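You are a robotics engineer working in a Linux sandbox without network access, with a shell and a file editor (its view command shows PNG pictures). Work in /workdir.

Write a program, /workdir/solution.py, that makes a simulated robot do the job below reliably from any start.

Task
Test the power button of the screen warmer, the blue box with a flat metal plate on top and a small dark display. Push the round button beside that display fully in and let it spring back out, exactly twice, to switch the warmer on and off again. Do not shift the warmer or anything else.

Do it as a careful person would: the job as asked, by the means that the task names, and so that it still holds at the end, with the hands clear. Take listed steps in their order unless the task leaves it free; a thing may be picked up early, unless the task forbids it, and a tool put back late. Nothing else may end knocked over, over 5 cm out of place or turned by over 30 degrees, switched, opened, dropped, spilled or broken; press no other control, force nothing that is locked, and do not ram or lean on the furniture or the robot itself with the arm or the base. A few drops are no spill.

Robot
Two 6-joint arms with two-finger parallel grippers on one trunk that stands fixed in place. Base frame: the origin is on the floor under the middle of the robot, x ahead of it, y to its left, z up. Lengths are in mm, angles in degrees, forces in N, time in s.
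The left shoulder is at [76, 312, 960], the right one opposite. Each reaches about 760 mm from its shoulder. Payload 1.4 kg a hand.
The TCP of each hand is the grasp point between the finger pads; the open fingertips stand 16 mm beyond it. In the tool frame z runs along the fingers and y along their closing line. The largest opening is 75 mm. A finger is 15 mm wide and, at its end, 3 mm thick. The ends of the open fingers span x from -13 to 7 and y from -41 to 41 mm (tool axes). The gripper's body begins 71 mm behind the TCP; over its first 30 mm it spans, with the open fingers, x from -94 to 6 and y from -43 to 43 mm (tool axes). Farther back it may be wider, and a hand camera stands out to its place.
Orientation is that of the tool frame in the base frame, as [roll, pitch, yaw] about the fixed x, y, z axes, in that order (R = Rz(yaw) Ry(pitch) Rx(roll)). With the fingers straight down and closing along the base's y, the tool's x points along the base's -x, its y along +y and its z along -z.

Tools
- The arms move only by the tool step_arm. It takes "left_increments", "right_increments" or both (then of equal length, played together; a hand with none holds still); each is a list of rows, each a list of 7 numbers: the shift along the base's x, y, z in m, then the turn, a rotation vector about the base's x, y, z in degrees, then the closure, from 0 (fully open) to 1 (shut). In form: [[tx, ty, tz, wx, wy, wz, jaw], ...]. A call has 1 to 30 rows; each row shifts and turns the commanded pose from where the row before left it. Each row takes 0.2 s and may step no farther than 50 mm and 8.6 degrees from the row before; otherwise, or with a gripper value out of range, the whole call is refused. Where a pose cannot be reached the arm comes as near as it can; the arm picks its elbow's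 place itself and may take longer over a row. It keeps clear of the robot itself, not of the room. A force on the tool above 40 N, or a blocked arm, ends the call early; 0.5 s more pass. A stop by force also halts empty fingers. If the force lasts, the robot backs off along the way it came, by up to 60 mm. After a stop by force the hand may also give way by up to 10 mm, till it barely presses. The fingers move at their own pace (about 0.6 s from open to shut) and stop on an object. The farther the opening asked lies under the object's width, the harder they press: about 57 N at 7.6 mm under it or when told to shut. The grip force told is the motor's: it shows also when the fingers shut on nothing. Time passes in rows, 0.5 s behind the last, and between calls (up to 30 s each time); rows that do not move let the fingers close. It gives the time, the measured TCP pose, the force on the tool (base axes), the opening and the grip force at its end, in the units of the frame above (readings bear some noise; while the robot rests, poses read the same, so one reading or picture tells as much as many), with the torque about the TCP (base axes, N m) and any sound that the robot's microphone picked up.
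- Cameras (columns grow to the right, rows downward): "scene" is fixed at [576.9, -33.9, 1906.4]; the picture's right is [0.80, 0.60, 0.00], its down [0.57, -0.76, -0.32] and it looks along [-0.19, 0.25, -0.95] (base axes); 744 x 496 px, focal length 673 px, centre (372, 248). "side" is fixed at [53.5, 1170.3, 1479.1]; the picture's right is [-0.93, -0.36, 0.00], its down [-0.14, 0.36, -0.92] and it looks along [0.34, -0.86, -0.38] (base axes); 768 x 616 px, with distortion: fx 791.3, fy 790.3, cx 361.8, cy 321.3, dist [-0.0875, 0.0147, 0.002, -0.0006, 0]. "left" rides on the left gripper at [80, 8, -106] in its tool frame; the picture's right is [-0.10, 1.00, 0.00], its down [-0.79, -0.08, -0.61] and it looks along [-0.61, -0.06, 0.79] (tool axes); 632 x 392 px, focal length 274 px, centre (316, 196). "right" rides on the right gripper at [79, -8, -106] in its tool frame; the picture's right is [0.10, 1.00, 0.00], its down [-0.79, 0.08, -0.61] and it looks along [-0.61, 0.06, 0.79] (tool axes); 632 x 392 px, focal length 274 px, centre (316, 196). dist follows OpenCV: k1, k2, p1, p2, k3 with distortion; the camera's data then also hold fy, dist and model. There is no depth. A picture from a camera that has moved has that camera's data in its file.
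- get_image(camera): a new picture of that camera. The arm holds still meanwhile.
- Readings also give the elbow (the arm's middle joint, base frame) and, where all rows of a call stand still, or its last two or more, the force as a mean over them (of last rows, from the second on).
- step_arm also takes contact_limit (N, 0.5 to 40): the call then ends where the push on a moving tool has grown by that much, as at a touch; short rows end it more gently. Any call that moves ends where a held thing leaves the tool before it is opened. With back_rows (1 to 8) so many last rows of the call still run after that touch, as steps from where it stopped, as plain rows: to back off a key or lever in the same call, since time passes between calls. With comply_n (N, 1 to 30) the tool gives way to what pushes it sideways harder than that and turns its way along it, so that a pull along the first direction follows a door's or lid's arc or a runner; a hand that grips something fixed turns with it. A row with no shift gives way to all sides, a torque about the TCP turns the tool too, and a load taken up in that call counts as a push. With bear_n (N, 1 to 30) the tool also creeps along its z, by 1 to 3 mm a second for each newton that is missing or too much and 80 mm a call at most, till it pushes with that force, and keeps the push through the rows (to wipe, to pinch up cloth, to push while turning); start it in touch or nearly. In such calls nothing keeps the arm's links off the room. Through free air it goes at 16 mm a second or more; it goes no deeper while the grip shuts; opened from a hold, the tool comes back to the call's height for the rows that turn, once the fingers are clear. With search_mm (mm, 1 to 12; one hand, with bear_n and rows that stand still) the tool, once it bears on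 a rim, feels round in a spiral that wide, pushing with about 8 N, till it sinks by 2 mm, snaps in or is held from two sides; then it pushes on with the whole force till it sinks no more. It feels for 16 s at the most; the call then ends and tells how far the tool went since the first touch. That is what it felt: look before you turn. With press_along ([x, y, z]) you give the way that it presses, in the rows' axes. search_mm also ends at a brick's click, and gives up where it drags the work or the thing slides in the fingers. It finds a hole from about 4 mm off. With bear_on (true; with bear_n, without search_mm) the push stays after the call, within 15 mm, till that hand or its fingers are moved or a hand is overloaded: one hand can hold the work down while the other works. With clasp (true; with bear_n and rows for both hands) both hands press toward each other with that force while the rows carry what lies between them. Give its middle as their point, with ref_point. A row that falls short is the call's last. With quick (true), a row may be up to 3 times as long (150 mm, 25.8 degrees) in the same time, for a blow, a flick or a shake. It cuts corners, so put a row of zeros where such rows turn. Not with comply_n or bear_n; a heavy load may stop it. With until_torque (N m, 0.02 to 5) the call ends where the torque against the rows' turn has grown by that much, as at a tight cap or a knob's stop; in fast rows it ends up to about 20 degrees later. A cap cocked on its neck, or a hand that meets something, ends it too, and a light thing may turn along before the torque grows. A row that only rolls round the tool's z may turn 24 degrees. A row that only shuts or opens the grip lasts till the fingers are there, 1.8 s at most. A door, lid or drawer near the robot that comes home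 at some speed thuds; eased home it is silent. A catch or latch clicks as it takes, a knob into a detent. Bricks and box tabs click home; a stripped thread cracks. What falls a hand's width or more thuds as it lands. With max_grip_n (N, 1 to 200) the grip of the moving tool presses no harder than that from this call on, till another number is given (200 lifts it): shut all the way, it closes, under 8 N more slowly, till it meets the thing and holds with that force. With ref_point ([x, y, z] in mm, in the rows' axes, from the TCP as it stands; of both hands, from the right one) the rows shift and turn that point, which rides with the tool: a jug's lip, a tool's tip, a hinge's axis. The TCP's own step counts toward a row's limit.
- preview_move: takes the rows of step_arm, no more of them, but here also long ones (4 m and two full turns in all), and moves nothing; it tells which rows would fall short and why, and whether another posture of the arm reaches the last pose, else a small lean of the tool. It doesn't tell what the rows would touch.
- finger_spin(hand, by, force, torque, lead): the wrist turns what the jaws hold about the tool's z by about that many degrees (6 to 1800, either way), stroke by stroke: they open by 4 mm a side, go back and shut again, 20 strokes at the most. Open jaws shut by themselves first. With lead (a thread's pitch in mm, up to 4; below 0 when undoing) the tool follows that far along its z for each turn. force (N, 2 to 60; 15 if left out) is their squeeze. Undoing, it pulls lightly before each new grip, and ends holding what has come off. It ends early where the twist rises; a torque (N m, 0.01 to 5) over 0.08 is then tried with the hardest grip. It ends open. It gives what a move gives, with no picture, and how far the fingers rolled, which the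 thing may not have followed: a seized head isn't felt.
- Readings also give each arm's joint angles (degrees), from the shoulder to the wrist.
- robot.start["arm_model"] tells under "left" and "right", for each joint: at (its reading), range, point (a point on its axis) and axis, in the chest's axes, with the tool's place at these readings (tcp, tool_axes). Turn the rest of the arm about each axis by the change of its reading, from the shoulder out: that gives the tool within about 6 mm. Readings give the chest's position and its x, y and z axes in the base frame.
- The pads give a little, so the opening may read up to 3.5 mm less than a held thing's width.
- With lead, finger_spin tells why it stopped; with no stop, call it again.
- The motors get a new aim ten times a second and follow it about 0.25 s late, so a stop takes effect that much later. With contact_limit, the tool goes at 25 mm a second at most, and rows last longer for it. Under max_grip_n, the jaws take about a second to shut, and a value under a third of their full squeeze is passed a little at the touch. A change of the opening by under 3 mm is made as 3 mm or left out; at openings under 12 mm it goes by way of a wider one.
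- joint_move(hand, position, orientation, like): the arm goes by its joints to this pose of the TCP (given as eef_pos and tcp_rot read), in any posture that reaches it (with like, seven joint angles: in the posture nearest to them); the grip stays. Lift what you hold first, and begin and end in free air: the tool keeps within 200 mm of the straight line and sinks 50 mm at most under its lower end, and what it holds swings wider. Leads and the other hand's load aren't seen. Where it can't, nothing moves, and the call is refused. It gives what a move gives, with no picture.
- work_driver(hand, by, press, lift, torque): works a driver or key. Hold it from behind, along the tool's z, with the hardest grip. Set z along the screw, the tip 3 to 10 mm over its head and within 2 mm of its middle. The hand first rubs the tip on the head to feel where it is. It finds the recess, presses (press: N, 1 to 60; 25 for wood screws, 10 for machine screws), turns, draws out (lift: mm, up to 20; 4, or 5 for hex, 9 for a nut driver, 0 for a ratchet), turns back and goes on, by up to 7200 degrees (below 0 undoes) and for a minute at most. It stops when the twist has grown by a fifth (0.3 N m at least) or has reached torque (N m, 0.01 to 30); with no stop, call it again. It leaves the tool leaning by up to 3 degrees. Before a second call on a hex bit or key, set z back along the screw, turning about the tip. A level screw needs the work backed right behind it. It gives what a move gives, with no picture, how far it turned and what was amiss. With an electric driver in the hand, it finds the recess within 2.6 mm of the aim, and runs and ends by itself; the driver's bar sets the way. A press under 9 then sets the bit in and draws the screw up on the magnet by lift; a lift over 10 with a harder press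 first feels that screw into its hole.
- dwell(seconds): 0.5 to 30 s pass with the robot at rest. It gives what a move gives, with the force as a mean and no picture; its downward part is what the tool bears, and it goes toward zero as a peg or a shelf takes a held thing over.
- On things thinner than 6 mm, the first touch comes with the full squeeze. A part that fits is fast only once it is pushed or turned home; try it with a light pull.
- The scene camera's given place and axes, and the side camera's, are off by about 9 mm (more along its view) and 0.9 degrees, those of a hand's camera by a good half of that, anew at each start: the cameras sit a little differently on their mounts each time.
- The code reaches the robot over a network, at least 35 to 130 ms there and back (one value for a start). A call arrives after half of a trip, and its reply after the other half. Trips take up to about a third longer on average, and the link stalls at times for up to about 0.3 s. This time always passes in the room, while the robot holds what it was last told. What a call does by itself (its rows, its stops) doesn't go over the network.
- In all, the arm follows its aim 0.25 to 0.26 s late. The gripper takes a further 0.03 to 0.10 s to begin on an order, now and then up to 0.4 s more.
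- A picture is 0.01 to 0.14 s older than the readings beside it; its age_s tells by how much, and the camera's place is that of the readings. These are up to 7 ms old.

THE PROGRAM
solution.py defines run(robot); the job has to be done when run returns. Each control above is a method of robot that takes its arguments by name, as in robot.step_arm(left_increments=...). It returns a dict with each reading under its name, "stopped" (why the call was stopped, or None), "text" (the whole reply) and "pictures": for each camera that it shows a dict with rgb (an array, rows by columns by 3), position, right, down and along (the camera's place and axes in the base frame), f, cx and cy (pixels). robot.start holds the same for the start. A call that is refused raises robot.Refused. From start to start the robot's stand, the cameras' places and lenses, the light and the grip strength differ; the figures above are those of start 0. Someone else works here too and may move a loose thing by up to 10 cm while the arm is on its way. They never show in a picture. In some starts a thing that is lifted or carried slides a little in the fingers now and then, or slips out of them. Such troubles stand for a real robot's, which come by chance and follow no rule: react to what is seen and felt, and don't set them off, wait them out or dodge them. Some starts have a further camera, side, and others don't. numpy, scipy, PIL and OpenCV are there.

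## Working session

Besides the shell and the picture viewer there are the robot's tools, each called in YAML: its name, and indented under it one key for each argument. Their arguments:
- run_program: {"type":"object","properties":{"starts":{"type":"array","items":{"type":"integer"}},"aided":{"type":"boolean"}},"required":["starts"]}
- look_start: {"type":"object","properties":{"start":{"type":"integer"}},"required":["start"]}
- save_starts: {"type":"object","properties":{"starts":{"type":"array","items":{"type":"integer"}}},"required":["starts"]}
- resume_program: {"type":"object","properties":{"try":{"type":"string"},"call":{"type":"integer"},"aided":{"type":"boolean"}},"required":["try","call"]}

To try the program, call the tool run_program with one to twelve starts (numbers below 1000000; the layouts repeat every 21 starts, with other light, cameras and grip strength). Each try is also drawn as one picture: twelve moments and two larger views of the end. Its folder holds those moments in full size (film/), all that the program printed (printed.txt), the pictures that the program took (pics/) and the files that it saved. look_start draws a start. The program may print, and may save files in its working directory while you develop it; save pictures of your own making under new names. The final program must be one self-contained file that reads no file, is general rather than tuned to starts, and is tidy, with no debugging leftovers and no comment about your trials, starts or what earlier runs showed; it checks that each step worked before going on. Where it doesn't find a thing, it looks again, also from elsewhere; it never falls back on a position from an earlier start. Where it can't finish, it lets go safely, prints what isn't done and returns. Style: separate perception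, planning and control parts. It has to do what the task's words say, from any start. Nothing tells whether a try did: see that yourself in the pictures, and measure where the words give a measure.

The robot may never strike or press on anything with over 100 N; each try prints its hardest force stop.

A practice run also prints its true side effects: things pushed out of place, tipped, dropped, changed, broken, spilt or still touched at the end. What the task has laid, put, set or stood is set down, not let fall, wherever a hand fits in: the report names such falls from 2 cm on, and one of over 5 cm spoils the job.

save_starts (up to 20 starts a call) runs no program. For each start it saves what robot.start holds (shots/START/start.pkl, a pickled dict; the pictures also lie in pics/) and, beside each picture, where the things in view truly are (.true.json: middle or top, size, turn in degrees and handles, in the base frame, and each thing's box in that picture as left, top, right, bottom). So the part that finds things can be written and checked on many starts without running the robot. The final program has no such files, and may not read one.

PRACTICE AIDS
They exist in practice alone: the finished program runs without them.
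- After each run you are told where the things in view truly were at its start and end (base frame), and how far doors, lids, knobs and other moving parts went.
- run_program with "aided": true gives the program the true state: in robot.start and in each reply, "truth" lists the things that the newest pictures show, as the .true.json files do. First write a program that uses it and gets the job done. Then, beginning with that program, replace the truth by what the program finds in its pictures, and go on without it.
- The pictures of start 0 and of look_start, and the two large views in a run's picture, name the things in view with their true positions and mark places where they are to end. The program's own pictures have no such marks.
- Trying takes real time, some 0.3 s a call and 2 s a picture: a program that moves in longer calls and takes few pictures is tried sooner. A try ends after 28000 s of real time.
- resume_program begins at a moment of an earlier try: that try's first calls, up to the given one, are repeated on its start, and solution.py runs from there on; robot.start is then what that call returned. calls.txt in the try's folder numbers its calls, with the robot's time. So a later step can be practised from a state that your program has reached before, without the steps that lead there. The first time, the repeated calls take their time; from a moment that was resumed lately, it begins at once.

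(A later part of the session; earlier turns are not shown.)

run_program:
  starts: [0,3]
  aided: true

```text
start 0: the program ran to its end; ended at 40 s after 61 calls; force stops 0; side effects: none; picture: runs/004_start0/film.png
truly, at the start (base frame, mm): button middle [670.0, 82.0, 928.0], slid to -0.0 (shut 0.0, open 2.0); red lead plug middle [352.0, 419.0, 904.0], turned -125.0 degrees; pot lid middle [425.0, 405.0, 961.0], turned -90.0 degrees; times key middle [409.0, -71.0, 915.0], slid to -0.0 (shut 0.0, open 2.0); minus key middle [385.0, -71.0, 915.0], slid to -0.0 (shut 0.0, open 2.0); phone battery middle [415.0, 488.0, 902.0], turned -102.0 degrees; divide key middle [433.0, -71.0, 915.0], slid to -0.0 (shut 0.0, open 2.0); plus key middle [361.0, -71.0, 915.0], slid to -0.0 (shut 0.0, open 2.0); yellow pot middle [425.0, 405.0, 931.0], turned -90.0 degrees; 6 key middle [409.0, -47.0, 915.0], slid to -0.0 (shut 0.0, open 2.0); 3 key middle [385.0, -47.0, 915.0], slid to -0.0 (shut 0.0, open 2.0); 9 key middle [433.0, -47.0, 915.0], slid to -0.0 (shut 0.0, open 2.0); equals key middle [361.0, -47.0, 915.0], slid to -0.0 (shut 0.0, open 2.0); calculator middle [415.0, -35.0, 907.0], turned -90.0 degrees; tweezer arm middle [413.0, 626.0, 904.0], turned to -0.0 degrees (shut 0.0, open 4.0); curved tweezers middle [419.0, 630.0, 905.0], turned 88.0 degrees
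truly, at the end (base frame, mm): button middle [670.0, 82.0, 928.0], slid to -0.0 (shut 0.0, open 2.0); battery charger middle [530.0, 130.0, 913.0], turned -90.0 degrees; battery charger cord middle [582.0, -8.0, 906.0]; 7 key middle [433.0, 1.0, 915.0], slid to -0.0 (shut 0.0, open 2.0); cracked screen middle [400.0, 200.0, 902.0], turned -10.0 degrees; 4 key middle [409.0, 1.0, 915.0], slid to -0.0 (shut 0.0, open 2.0); 8 key middle [433.0, -23.0, 915.0], slid to -0.0 (shut 0.0, open 2.0); times key middle [409.0, -71.0, 915.0], slid to -0.0 (shut 0.0, open 2.0); minus key middle [385.0, -71.0, 915.0], slid to -0.0 (shut 0.0, open 2.0); divide key middle [433.0, -71.0, 915.0], slid to -0.0 (shut 0.0, open 2.0); plus key middle [361.0, -71.0, 915.0], slid to -0.0 (shut 0.0, open 2.0); 5 key middle [409.0, -23.0, 915.0], slid to -0.0 (shut 0.0, open 2.0); 1 key middle [385.0, 1.0, 915.0], slid to -0.0 (shut 0.0, open 2.0); 9 key middle [433.0, -47.0, 915.0], slid to -0.0 (shut 0.0, open 2.0); screen warmer middle [740.0, 150.0, 932.0], turned -90.0 degrees; battery charger plug middle [580.0, -106.0, 958.0], turned -180.0 degrees
truly, parts that move: button slides from 0 (shut) to 2 (open) mm: -0 at the start, -0 to -0 on the way, -0 at the end; times key slides from 0 (shut) to 2 (open) mm: -0 at the start, -0 to -0 on the way, -0 at the end; minus key slides from 0 (shut) to 2 (open) mm: -0 at the start, -0 to -0 on the way, -0 at the end; divide key slides from 0 (shut) to 2 (open) mm: -0 at the start, -0 to -0 on the way, -0 at the end; plus key slides from 0 (shut) to 2 (open) mm: -0 at the start, -0 to -0 on the way, -0 at the end; 6 key slides from 0 (shut) to 2 (open) mm: -0 at the start, -0 to -0 on the way, -0 at the end; 3 key slides from 0 (shut) to 2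 (open) mm: -0 at the start, -0 to -0 on the way, -0 at the end; 9 key slides from 0 (shut) to 2 (open) mm: -0 at the start, -0 to -0 on the way, -0 at the end
1.4 -0.6] [-0.2  0.6 -0.1] F [-1.2, 1.4, -1.4] None [9.7, 3.0, 0.0, 85.2, 47.5, 86.0, -3.6]
left cmd [ 540.  122. 1038.] err [-1.1  0.8  6.6] [-0.7 -0.3  0.2] F [-0.2, 0.3, 1.6] None [23.6, 13.8, 0.0, 90.8, 19.9, 93.2, -27.2]
left cmd [567.9 106.9 998.9] err [-3.6  2.9  0.4] [-0.4  0.5 -0. ] F [-3.7, 2.6, -0.8] None [27.6, 23.2, 0.0, 89.0, 14.6, 104.2, -34.0]
left cmd [597.9  91.9 978.9] err [-4.3  2.1  0.8] [-0.3  0.6 -0. ] F [-5.2, 3.9, -0.1] None [27.6, 31.4, 0.0, 81.4, 14.0, 104.3, -34.0]
left cmd [622.9  81.9 963.9] err [-4.6  1.3  1.5] [-0.2  0.3  0. ] F [-5.2, 2.4, 0.0] None [27.5, 38.2, 0.0, 73.8, 14.6, 104.4, -34.2]
left cmd [567.9 106.9 998.9] err [ 4.  -0.8  0.2] [-0.7 -0.5 -0.2] F [4.0, -1.1, 0.9] None [27.6, 24.4, 0.0, 88.1, 13.1, 104.2, -34.3]
left cmd [567.5 106.5 998.4] err [ 0.7  1.3 -4.5] [0.1 0.7 0. ] F [5.0, -3.5, 1.5] None [28.7, 24.2, 0.0, 90.3, 12.7, 105.4, -48.5]
left cmd [597.5  91.5 978.4] err [-4.5  2.9 -0.5] [0.2 0.6 0.1] F [-4.6, 1.4, -1.0] None [28.7, 31.2, 0.0, 83.6, 12.5, 105.5, -48.6]
left cmd [622.5  81.5 963.4] err [-4.9  1.1  2. ] [0.1 0.3 0.1] F [-5.4, 1.8, 0.2] None [28.6, 38.0, 0.0, 75.9, 13.0, 105.5, -48.8]
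left cmd [567.5 106.5 998.4] err [ 3.7 -0.3  0.4] [-0.4 -0.5 -0.2] F [4.0, -2.4, -0.7] None [28.8, 24.1, 0.0, 90.2, 11.6, 105.4, -48.9]
left cmd [566.6 108.6 997.2] err [-0.2 -1.  -4.8] [0.2 0.5 0.3] F [3.4, -2.7, 0.6] None [27.4, 19.9, 0.0, 101.4, 4.4, 96.5, -85.3]
left cmd [596.6  93.6 977.2] err [-3.6  0.9  1.3] [-0.2  0.2  0.2] F [-4.4, 2.0, -0.8] None [27.3, 26.8, 0.0, 95.1, 3.5, 96.2, -85.4]
left cmd [621.6  83.6 962.2] err [-3.4  0.7  2.6] [-0.2  0.2  0.2] F [-5.1, 2.0, -0.1] None [27.0, 33.5, 0.0, 88.0, 3.8, 96.0, -85.5]
left cmd [566.6 108.6 997.2] err [ 4.  -0.7  0.4] [-0.5 -0.4 -0. ] F [3.8, -1.7, -0.3] None [27.0, 19.9, 0.0, 100.9, 3.9, 95.9, -85.6]
left cmd [ 540.  122. 1038.] err [ 0.1 -1.  -6.6] [0.5 0.6 0.1] F [0.2, -0.9, -2.3] None [20.8, 15.6, 0.0, 89.8, 20.4, 91.1, 0.4]
left cmd [ 598.4   86.2 1028.6] err [-3.7  2.4  0.9] [0.2 0.5 0.1] F [-3.1, 2.2, -0.4] None [22.1, 26.6, 0.0, 78.7, 15.2, 92.2, 1.3]
left cmd [ 638.4   86.2 1023.6] err [-1.8 -0.6  5.4] [-0.3 -0.4  0.5] F [-5.9, 2.2, -1.7] None [20.7, 36.2, 0.0, 64.8, 18.6, 91.2, 0.9]
left cmd [ 673.4   86.2 1023.6] err [ 0.1 -1.5 12.9] [-0.5 -1.1  0.6] F [0.2, 0.5, 2.7] None [19.3, 47.2, 0.0, 44.9, 26.7, 90.1, 0.2]
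left cmd [ 540.  122. 1038.] err [ 1.8 -0.4 -0.5] [ 0.1  0.2 -0.2] F [4.1, -0.5, 0.9] None [20.5, 12.5, 0.0, 96.1, 11.6, 90.5, 0.3]

start 3: the program ran to its end; ended at 44 s after 61 calls; force stops 0; side effects: none; picture: runs/004_start3/film.png
truly, at the start (base frame, mm): button middle [670.0, 82.0, 928.0], slid to -0.0 (shut 0.0, open 2.0); red lead plug middle [352.0, 419.0, 904.0], turned -125.0 degrees; pot lid middle [425.0, 405.0, 961.0], turned -90.0 degrees; phone battery middle [415.0, 488.0, 902.0], turned -102.0 degrees; yellow pot middle [425.0, 405.0, 931.0], turned -90.0 degrees; times key middle [409.0, -71.0, 915.0], slid to -0.0 (shut 0.0, open 2.0); minus key middle [385.0, -71.0, 915.0], slid to -0.0 (shut 0.0, open 2.0); divide key middle [433.0, -71.0, 915.0], slid to -0.0 (shut 0.0, open 2.0); plus key middle [361.0, -71.0, 915.0], slid to -0.0 (shut 0.0, open 2.0); 6 key middle [409.0, -47.0, 915.0], slid to -0.0 (shut 0.0, open 2.0); 3 key middle [385.0, -47.0, 915.0], slid to -0.0 (shut 0.0, open 2.0); 9 key middle [433.0, -47.0, 915.0], slid to -0.0 (shut 0.0, open 2.0); equals key middle [361.0, -47.0, 915.0], slid to -0.0 (shut 0.0, open 2.0); calculator middle [415.0, -35.0, 907.0], turned -90.0 degrees; tweezer arm middle [413.0, 626.0, 904.0], turned to -0.0 degrees (shut 0.0, open 4.0); curved tweezers middle [419.0, 630.0, 905.0], turned 88.0 degrees
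truly, at the end (base frame, mm): button middle [670.0, 82.0, 928.0], slid to -0.0 (shut 0.0, open 2.0); charger pins middle [570.0, 140.0, 922.0], slid to -0.0 (shut 0.0, open 3.0); battery charger middle [530.0, 130.0, 913.0], turned -90.0 degrees; battery charger cord middle [582.0, -8.0, 906.0]; 7 key middle [433.0, 1.0, 915.0], slid to -0.0 (shut 0.0, open 2.0); cracked screen middle [400.0, 200.0, 902.0], turned -10.0 degrees; 4 key middle [409.0, 1.0, 915.0], slid to -0.0 (shut 0.0, open 2.0); 8 key middle [433.0, -23.0, 915.0], slid to -0.0 (shut 0.0, open 2.0); screen warmer middle [740.0, 150.0, 932.0], turned -90.0 degrees; 5 key middle [409.0, -23.0, 915.0], slid to -0.0 (shut 0.0, open 2.0); flex cable tail middle [387.0, 241.0, 906.0], turned to 13.7 degrees (shut 0.0, open 150.0); 1 key middle [385.0, 1.0, 915.0], slid to -0.0 (shut 0.0, open 2.0); times key middle [409.0, -71.0, 915.0], slid to -0.0 (shut 0.0, open 2.0); minus key middle [385.0, -71.0, 915.0], slid to -0.0 (shut 0.0, open 2.0); divide key middle [433.0, -71.0, 915.0], slid to -0.0 (shut 0.0, open 2.0); 9 key middle [433.0, -47.0, 915.0], slid to -0.0 (shut 0.0, open 2.0)
truly, parts that move: button slides from 0 (shut) to 2 (open) mm: -0 at the start, -0 to -0 on the way, -0 at the end; times key slides from 0 (shut) to 2 (open) mm: -0 at the start, -0 to -0 on the way, -0 at the end; minus key slides from 0 (shut) to 2 (open) mm: -0 at the start, -0 to -0 on the way, -0 at the end; divide key slides from 0 (shut) to 2 (open) mm: -0 at the start, -0 to -0 on the way, -0 at the end; plus key slides from 0 (shut) to 2 (open) mm: -0 at the start, -0 to -0 on the way, -0 at the end; 6 key slides from 0 (shut) to 2 (open) mm: -0 at the start, -0 to -0 on the way, -0 at the end; 3 key slides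 from 0 (shut) to 2 (open) mm: -0 at the start, -0 to -0 on the way, -0 at the end; 9 key slides from 0 (shut) to 2 (open) mm: -0 at the start, -0 to -0 on the way, -0 at the end
 0.2  0.1 -0.1] F [-2.8, 1.3, -1.4] None [9.8, 3.2, 0.0, 84.9, 47.2, 86.4, -3.8]
left cmd [ 540.  122. 1038.] err [-1.6  1.9  6.1] [-0.6 -0.1  0.4] F [0.1, 0.0, 1.7] None [23.5, 13.7, 0.0, 91.0, 20.0, 93.2, -27.1]
left cmd [567.9 106.9 998.9] err [-4.3  2.3  1.4] [-0.2  0.3  0.2] F [-3.4, 3.0, -0.5] None [27.8, 23.0, 0.0, 89.1, 14.5, 104.7, -33.9]
left cmd [597.9  91.9 978.9] err [-4.1  1.1  4.1] [-0.4  0.1  0.3] F [-5.3, 3.7, -0.6] None [27.8, 31.3, 0.0, 81.0, 14.2, 104.7, -33.9]
left cmd [622.9  81.9 963.9] err [-1.9 -0.7  4.9] [-0.6 -0.5  0.2] F [-5.0, 3.4, -1.5] None [27.6, 38.5, 0.0, 73.1, 14.1, 104.7, -34.1]
left cmd [567.9 106.9 998.9] err [ 3.9 -2.  -0.8] [-0.2  0.1  0.1] F [5.1, -2.0, 0.6] None [27.8, 25.0, 0.0, 86.9, 14.4, 104.7, -34.1]
left cmd [567.5 106.5 998.4] err [ 1.9 -0.4 -2.8] [-0.3  0.7  0.2] F [4.4, -1.9, 1.0] None [28.8, 24.5, 0.0, 89.6, 13.1, 105.4, -48.1]
left cmd [597.5  91.5 978.4] err [-1.6  0.3  3.3] [-0.5  0.2  0.3] F [-4.7, 3.0, -1.6] None [28.8, 31.6, 0.0, 82.4, 12.7, 105.5, -48.1]
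left cmd [622.5  81.5 963.4] err [-3.5 -0.7  5.4] [-0.6 -0.2  0.3] F [-4.6, 3.4, -1.6] None [28.7, 37.9, 0.0, 75.5, 12.7, 105.5, -48.3]
left cmd [567.5 106.5 998.4] err [ 0.7 -0.4 -4.2] [0.1 0.7 0.1] F [5.2, -1.7, 1.1] None [29.0, 24.4, 0.0, 90.0, 12.9, 105.6, -48.3]
left cmd [566.6 108.6 997.2] err [ 1.9 -1.5 -5.1] [0.1 0.9 0.2] F [3.1, -2.3, 0.4] None [27.3, 20.4, 0.0, 100.5, 5.3, 96.2, -85.3]
left cmd [596.6  93.6 977.2] err [-2.4  1.2  0.9] [-0.   0.5  0.2] F [-8.0, 4.2, -1.6] None [27.2, 27.1, 0.0, 94.4, 4.2, 96.2, -85.4]
left cmd [621.6  83.6 962.2] err [-2.8  1.3  2.5] [-0.1  0.3  0.3] F [-4.4, 2.3, 1.1] None [26.9, 33.6, 0.0, 87.8, 4.0, 96.0, -85.5]
left cmd [566.6 108.6 997.2] err [ 3.5 -1.1 -0.5] [-0.2 -0.   0.1] F [3.4, -1.5, 1.0] None [27.1, 20.0, 0.0, 100.7, 4.4, 96.0, -85.6]
left cmd [ 540.  122. 1038.] err [ 0.2 -1.  -7.3] [ 0.6  0.7 -0.2] F [0.5, -0.4, -1.9] None [20.7, 15.7, 0.0, 89.6, 20.6, 90.8, 0.2]
left cmd [ 598.4   86.2 1028.6] err [-2.   2.2  2.3] [ 0.1  0.3 -0.2] F [-4.3, 2.9, -1.3] None [21.9, 26.8, 0.0, 78.2, 15.3, 91.7, 1.0]
left cmd [ 638.4   86.2 1023.6] err [-0.7 -1.2  5.6] [-0.4 -0.6  0.1] F [-7.1, 1.6, -2.2] None [20.6, 36.3, 0.0, 64.6, 18.4, 90.8, 0.6]
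left cmd [ 673.4   86.2 1023.6] err [-0.5 -1.3  8.2] [-0.4 -0.7  0.2] F [-9.3, 2.5, -3.3] None [19.3, 47.1, 0.0, 45.7, 26.3, 89.8, 0.1]
left cmd [ 540.  122. 1038.] err [ 3.2  1.8 -2.9] [ 0.2  0.7 -0.2] F [4.9, 0.0, 2.1] None [20.1, 12.8, 0.0, 95.8, 12.0, 90.2, 0.1]
```

```bash
cd /workdir; head -c 1500 runs/004_start0/printed.txt; cat > dev/sheet.py <<'E'
import sys, pickle, numpy as np
from PIL import Image, ImageDraw
log=pickle.load(open(sys.argv[1],'rb'))
idx=eval(sys.argv[2]) if len(sys.argv)>2 else range(len(log))
L=[(i,log[i]) for i in idx if log[i]['cam'] in('left','right')]
c=3; W=Image.new('RGB',(632*c,392*((len(L)+c-1)//c)))
for j,(i,e) in enumerate(L):
    im=Image.fromarray(e['pic']['rgb']).rotate(180); ImageDraw.Draw(im).text((5,5),f"{i} {e['tag']}",fill=(255,0,0))
    W.paste(im,(632*(j%c),392*(j//c)))
W.save('pics/a.png')
E
python3 dev/sheet.py runs/004_start0/log.pkl 'range(1,19)'
```

```text
PREVIEW {'stopped': None, 'text': 'every row is in reach', 'every row is in reach': ''}
left cmd [ 400.  300. 1090.] err [-0.9  1.9 -0.2] [ 0.1  0.5 -0.1] F [2.2, 1.2, 1.3] None [-5.4, -11.6, 0.0, 98.0, 51.0, 75.8, -14.9]
left cmd [ 470.  220. 1090.] err [-5.2  2.  -1.5] [ 0.   0.8 -0.3] F [-4.0, 1.2, -3.6] None [9.7, 3.0, 0.0, 85.2, 47.7, 85.9, -3.9]
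left cmd [ 470.  220. 1090.] err [-4.3  1.4 -0.6] [-0.2  0.6 -0.1] F [-1.2, 1.4, -1.4] None [9.7, 3.0, 0.0, 85.2, 47.5, 86.0, -3.6]
left cmd [ 540.  122. 1038.] err [-1.1  0.8  6.6] [-0.7 -0.3  0.2] F [-0.2, 0.3, 1.6] None [23.6, 13.8, 0.0, 90.8, 19.9, 93.2, -27.2]
left cmd [567.9 106.9 998.9] err [-3.6  2.9  0.4] [-0.4  0.5 -0. ] F [-3.7, 2.6, -0.8] None [27.6, 23.2, 0.0, 89.0, 14.6, 104.2, -34.0]
left cmd [597.9  91.9 978.9] err [-4.3  2.1  0.8] [-0.3  0.6 -0. ] F [-5.2, 3.9, -0.1] None [27.6, 31.4, 0.0, 81.4, 14.0, 104.3, -34.0]
left cmd [622.9  81.9 963.9] err [-4.6  1.3  1.5] [-0.2  0.3  0. ] F [-5.2, 2.4, 0.0] None [27.5, 38.2, 0.0, 73.8, 14.6, 104.4, -34.2]
left cmd [567.9 106.9 998.9] err [ 4.  -0.8  0.2] [-0.7 -0.5 -0.2] F [4.0, -1.1, 0.9] None [27.6, 24.4, 0.0, 88.1, 13.1, 104.2, -34.3]
left cmd [567.5 106.5 998.4] err [ 0.7  1.3 -4.5] [0.1 0.7 0. ] F [5.0, -3.5, 1.5] None [28.7, 24.2, 0.0, 90.3, 12.7, 105.4, -48.5]
left cmd [597.5  91.5 978.4] err [-4.5  2.9 -0.5] [0.2 0.6 0.1] F [-4.6, 1.4, -1.0] None [28.7, 31.2, 0.0, 83.6, 12.5, 105.5, -48.6]
left cmd [622.5  81.5 963.4] err [-4.9  1.1  2. ] [0.1 0.3 0.1] F [-5.4, 
```

View /workdir/pics/a.png

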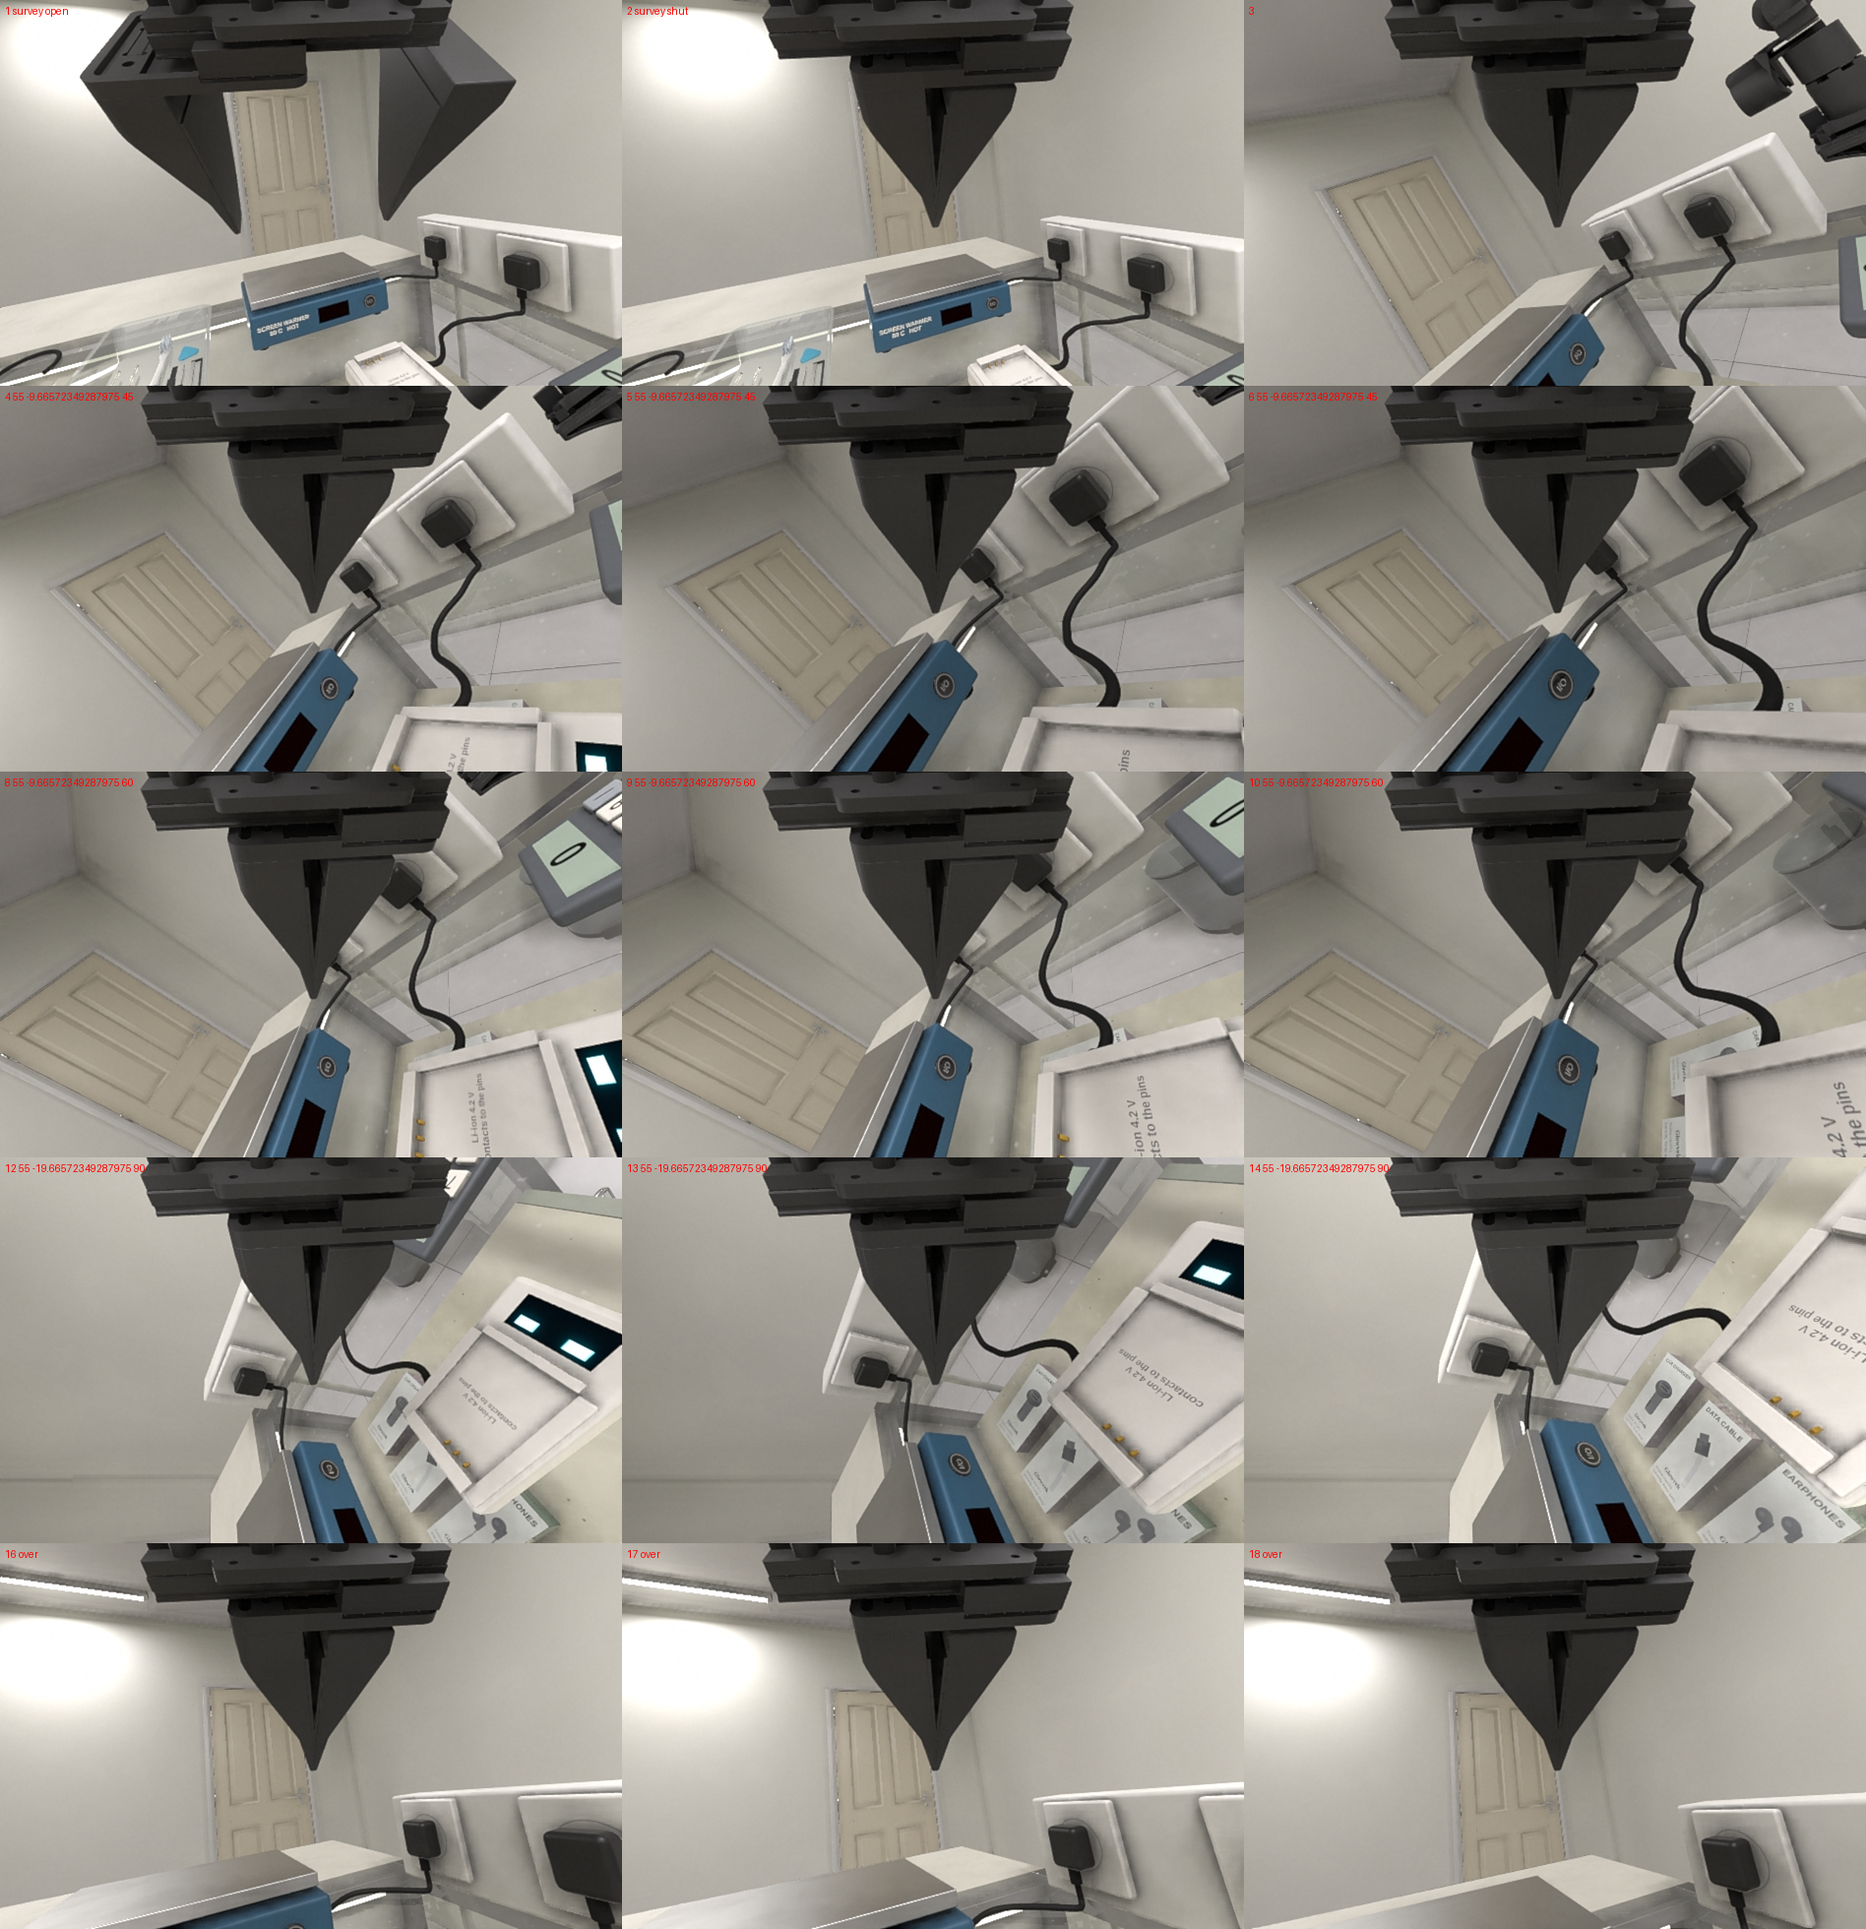

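```bash
cd /workdir; python3 -c "
import pickle
from PIL import Image
W=Image.new('RGB',(1800,1200))
for r,f in enumerate(['runs/004_start0/log.pkl','runs/004_start3/log.pkl']):
  log=pickle.load(open(f,'rb'))
  for j,i in enumerate([6,10,14]):
    import numpy as np, cv2
    im=log[i]['pic']['rgb'][::-1,::-1]
    b=[t for t in log[i]['truth'] if t['name']=='button'][0]; print(b)
    x0,y0,x1,y1=b['box']; cx=632-(x0+x1)//2; cy=392-(y0+y1)//2
    W.paste(Image.fromarray(im).crop((cx-30,cy-30,cx+30,cy+30)).resize((600,600),Image.BICUBIC),(600*j,600*r))
W.save('pics/a.png')
"
```

```text
{'name': 'button', 'centre': [670.0, 82.0, 928.0], 'handles': [[669.0, 82.0, 928.0]], 'moves': 'slides', 'axis': [1.0, 0.0, 0.0], 'now': -0.0, 'shut_open': [0.0, 2.0]}Traceback (most recent call last):
  File "<string>", line 11, in <module>
    x0,y0,x1,y1=b['box']; cx=632-(x0+x1)//2; cy=392-(y0+y1)//2
                ~^^^^^^^
KeyError: 'box'
```

View /workdir/pics/a.png

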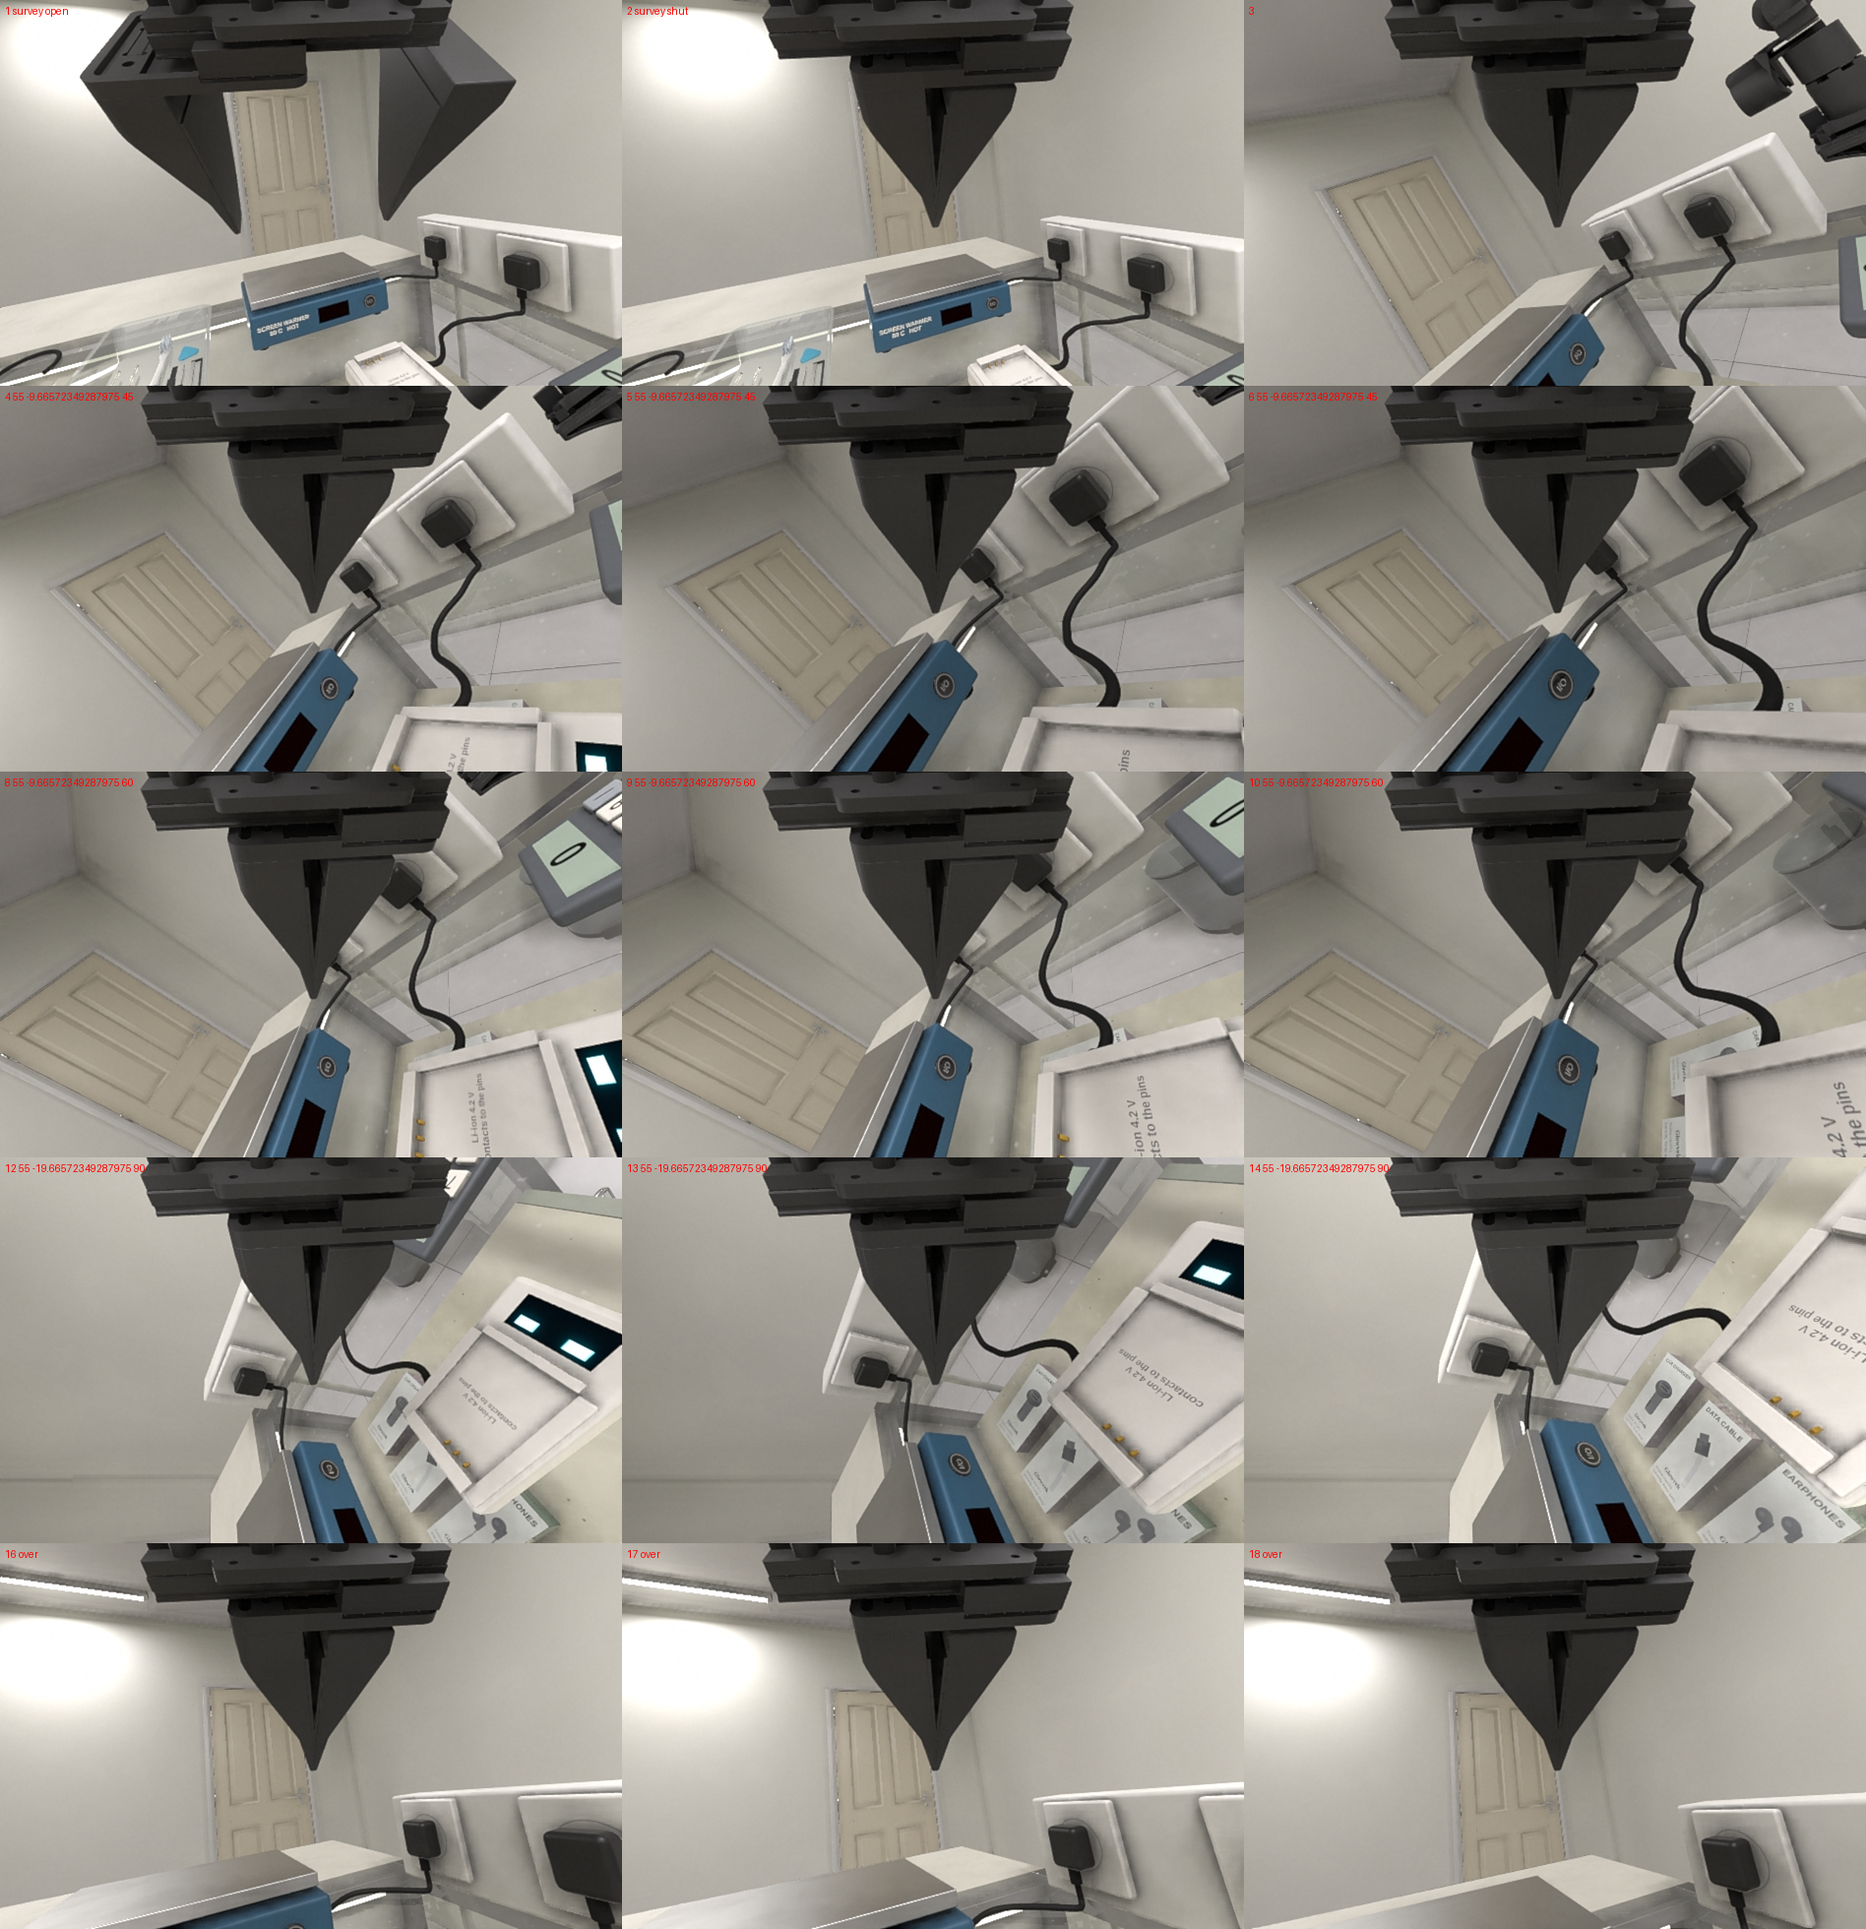

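```bash
cd /workdir; python3 -c "
import pickle
from PIL import Image
W=Image.new('RGB',(1800,1200))
for r,f in enumerate(['runs/004_start0/log.pkl','runs/004_start3/log.pkl']):
  log=pickle.load(open(f,'rb'))
  for j,(i,cx,cy) in enumerate([(6,322,303),(10,330,301),(14,349,300)]):
    im=log[i]['pic']['rgb'][::-1,::-1]
    W.paste(Image.fromarray(im).crop((cx-30,cy-30,cx+30,cy+30)).resize((600,600),Image.BICUBIC),(600*j,600*r))
W.save('pics/b.png')
"
```

```text
(no output)
```

View /workdir/pics/b.png

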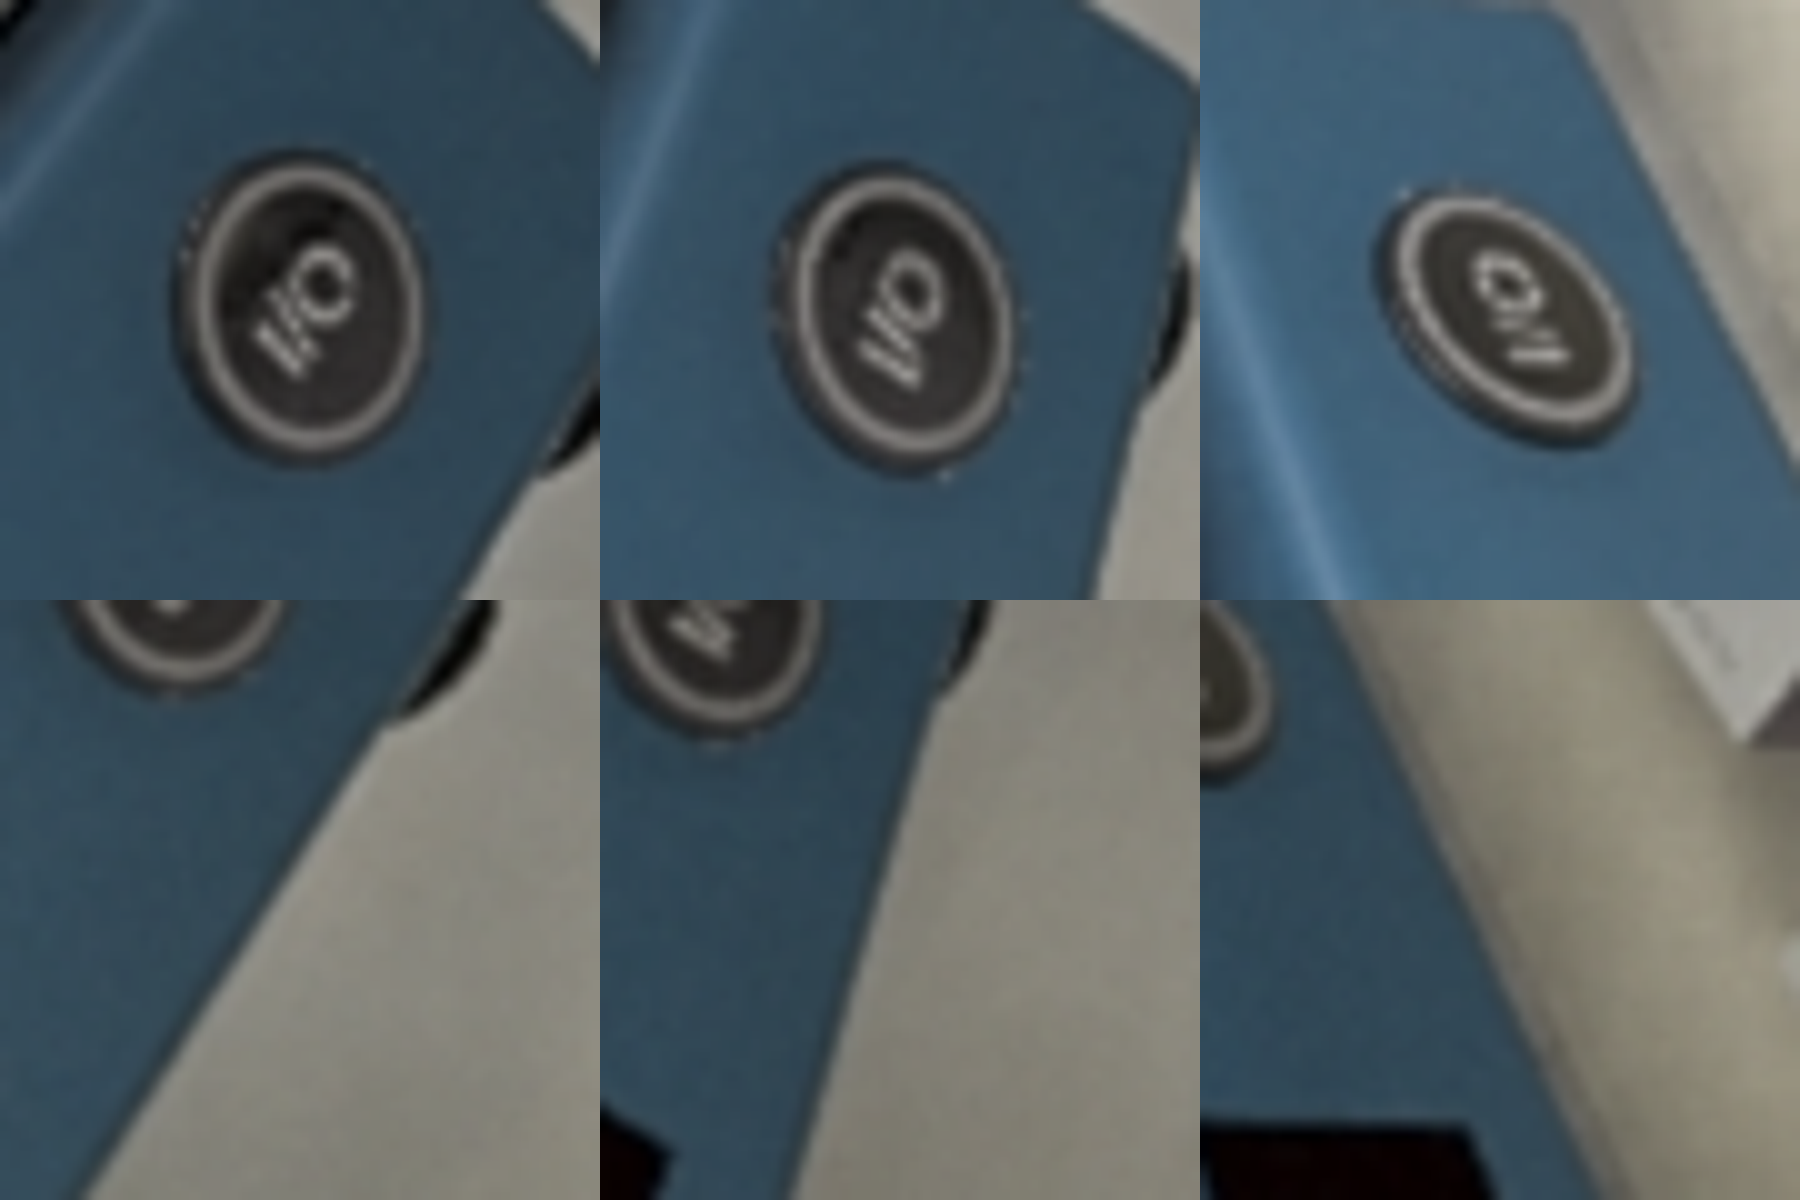

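```bash
cd /workdir; python3 -c "
import cv2, numpy as np
from PIL import Image, ImageDraw
im=np.asarray(Image.open('runs/003_start0/pics/008_left.png').convert('RGB').rotate(180))
src=np.float32([[72,245],[1668,100],[1688,385],[122,593]])/6+[55,160]-0.5
S=8
dst=np.float32([[0,0],[200,0],[200,42],[0,42]])*S+[80,160]
H=cv2.getPerspectiveTransform(np.float32(src),np.float32(dst))
o=Image.fromarray(cv2.warpPerspective(im,H,(1760,620),flags=cv2.INTER_CUBIC))
d=ImageDraw.Draw(o)
for x in range(0,201,10): d.line([(80+x*S,150),(80+x*S,160)],fill='red'); d.text((80+x*S,135),str(x),fill='red')
for y in range(0,43,10): d.line([(70,160+y*S),(80,160+y*S)],fill='red')
o.save('pics/b.png')
"
```

```text
(no output)
```

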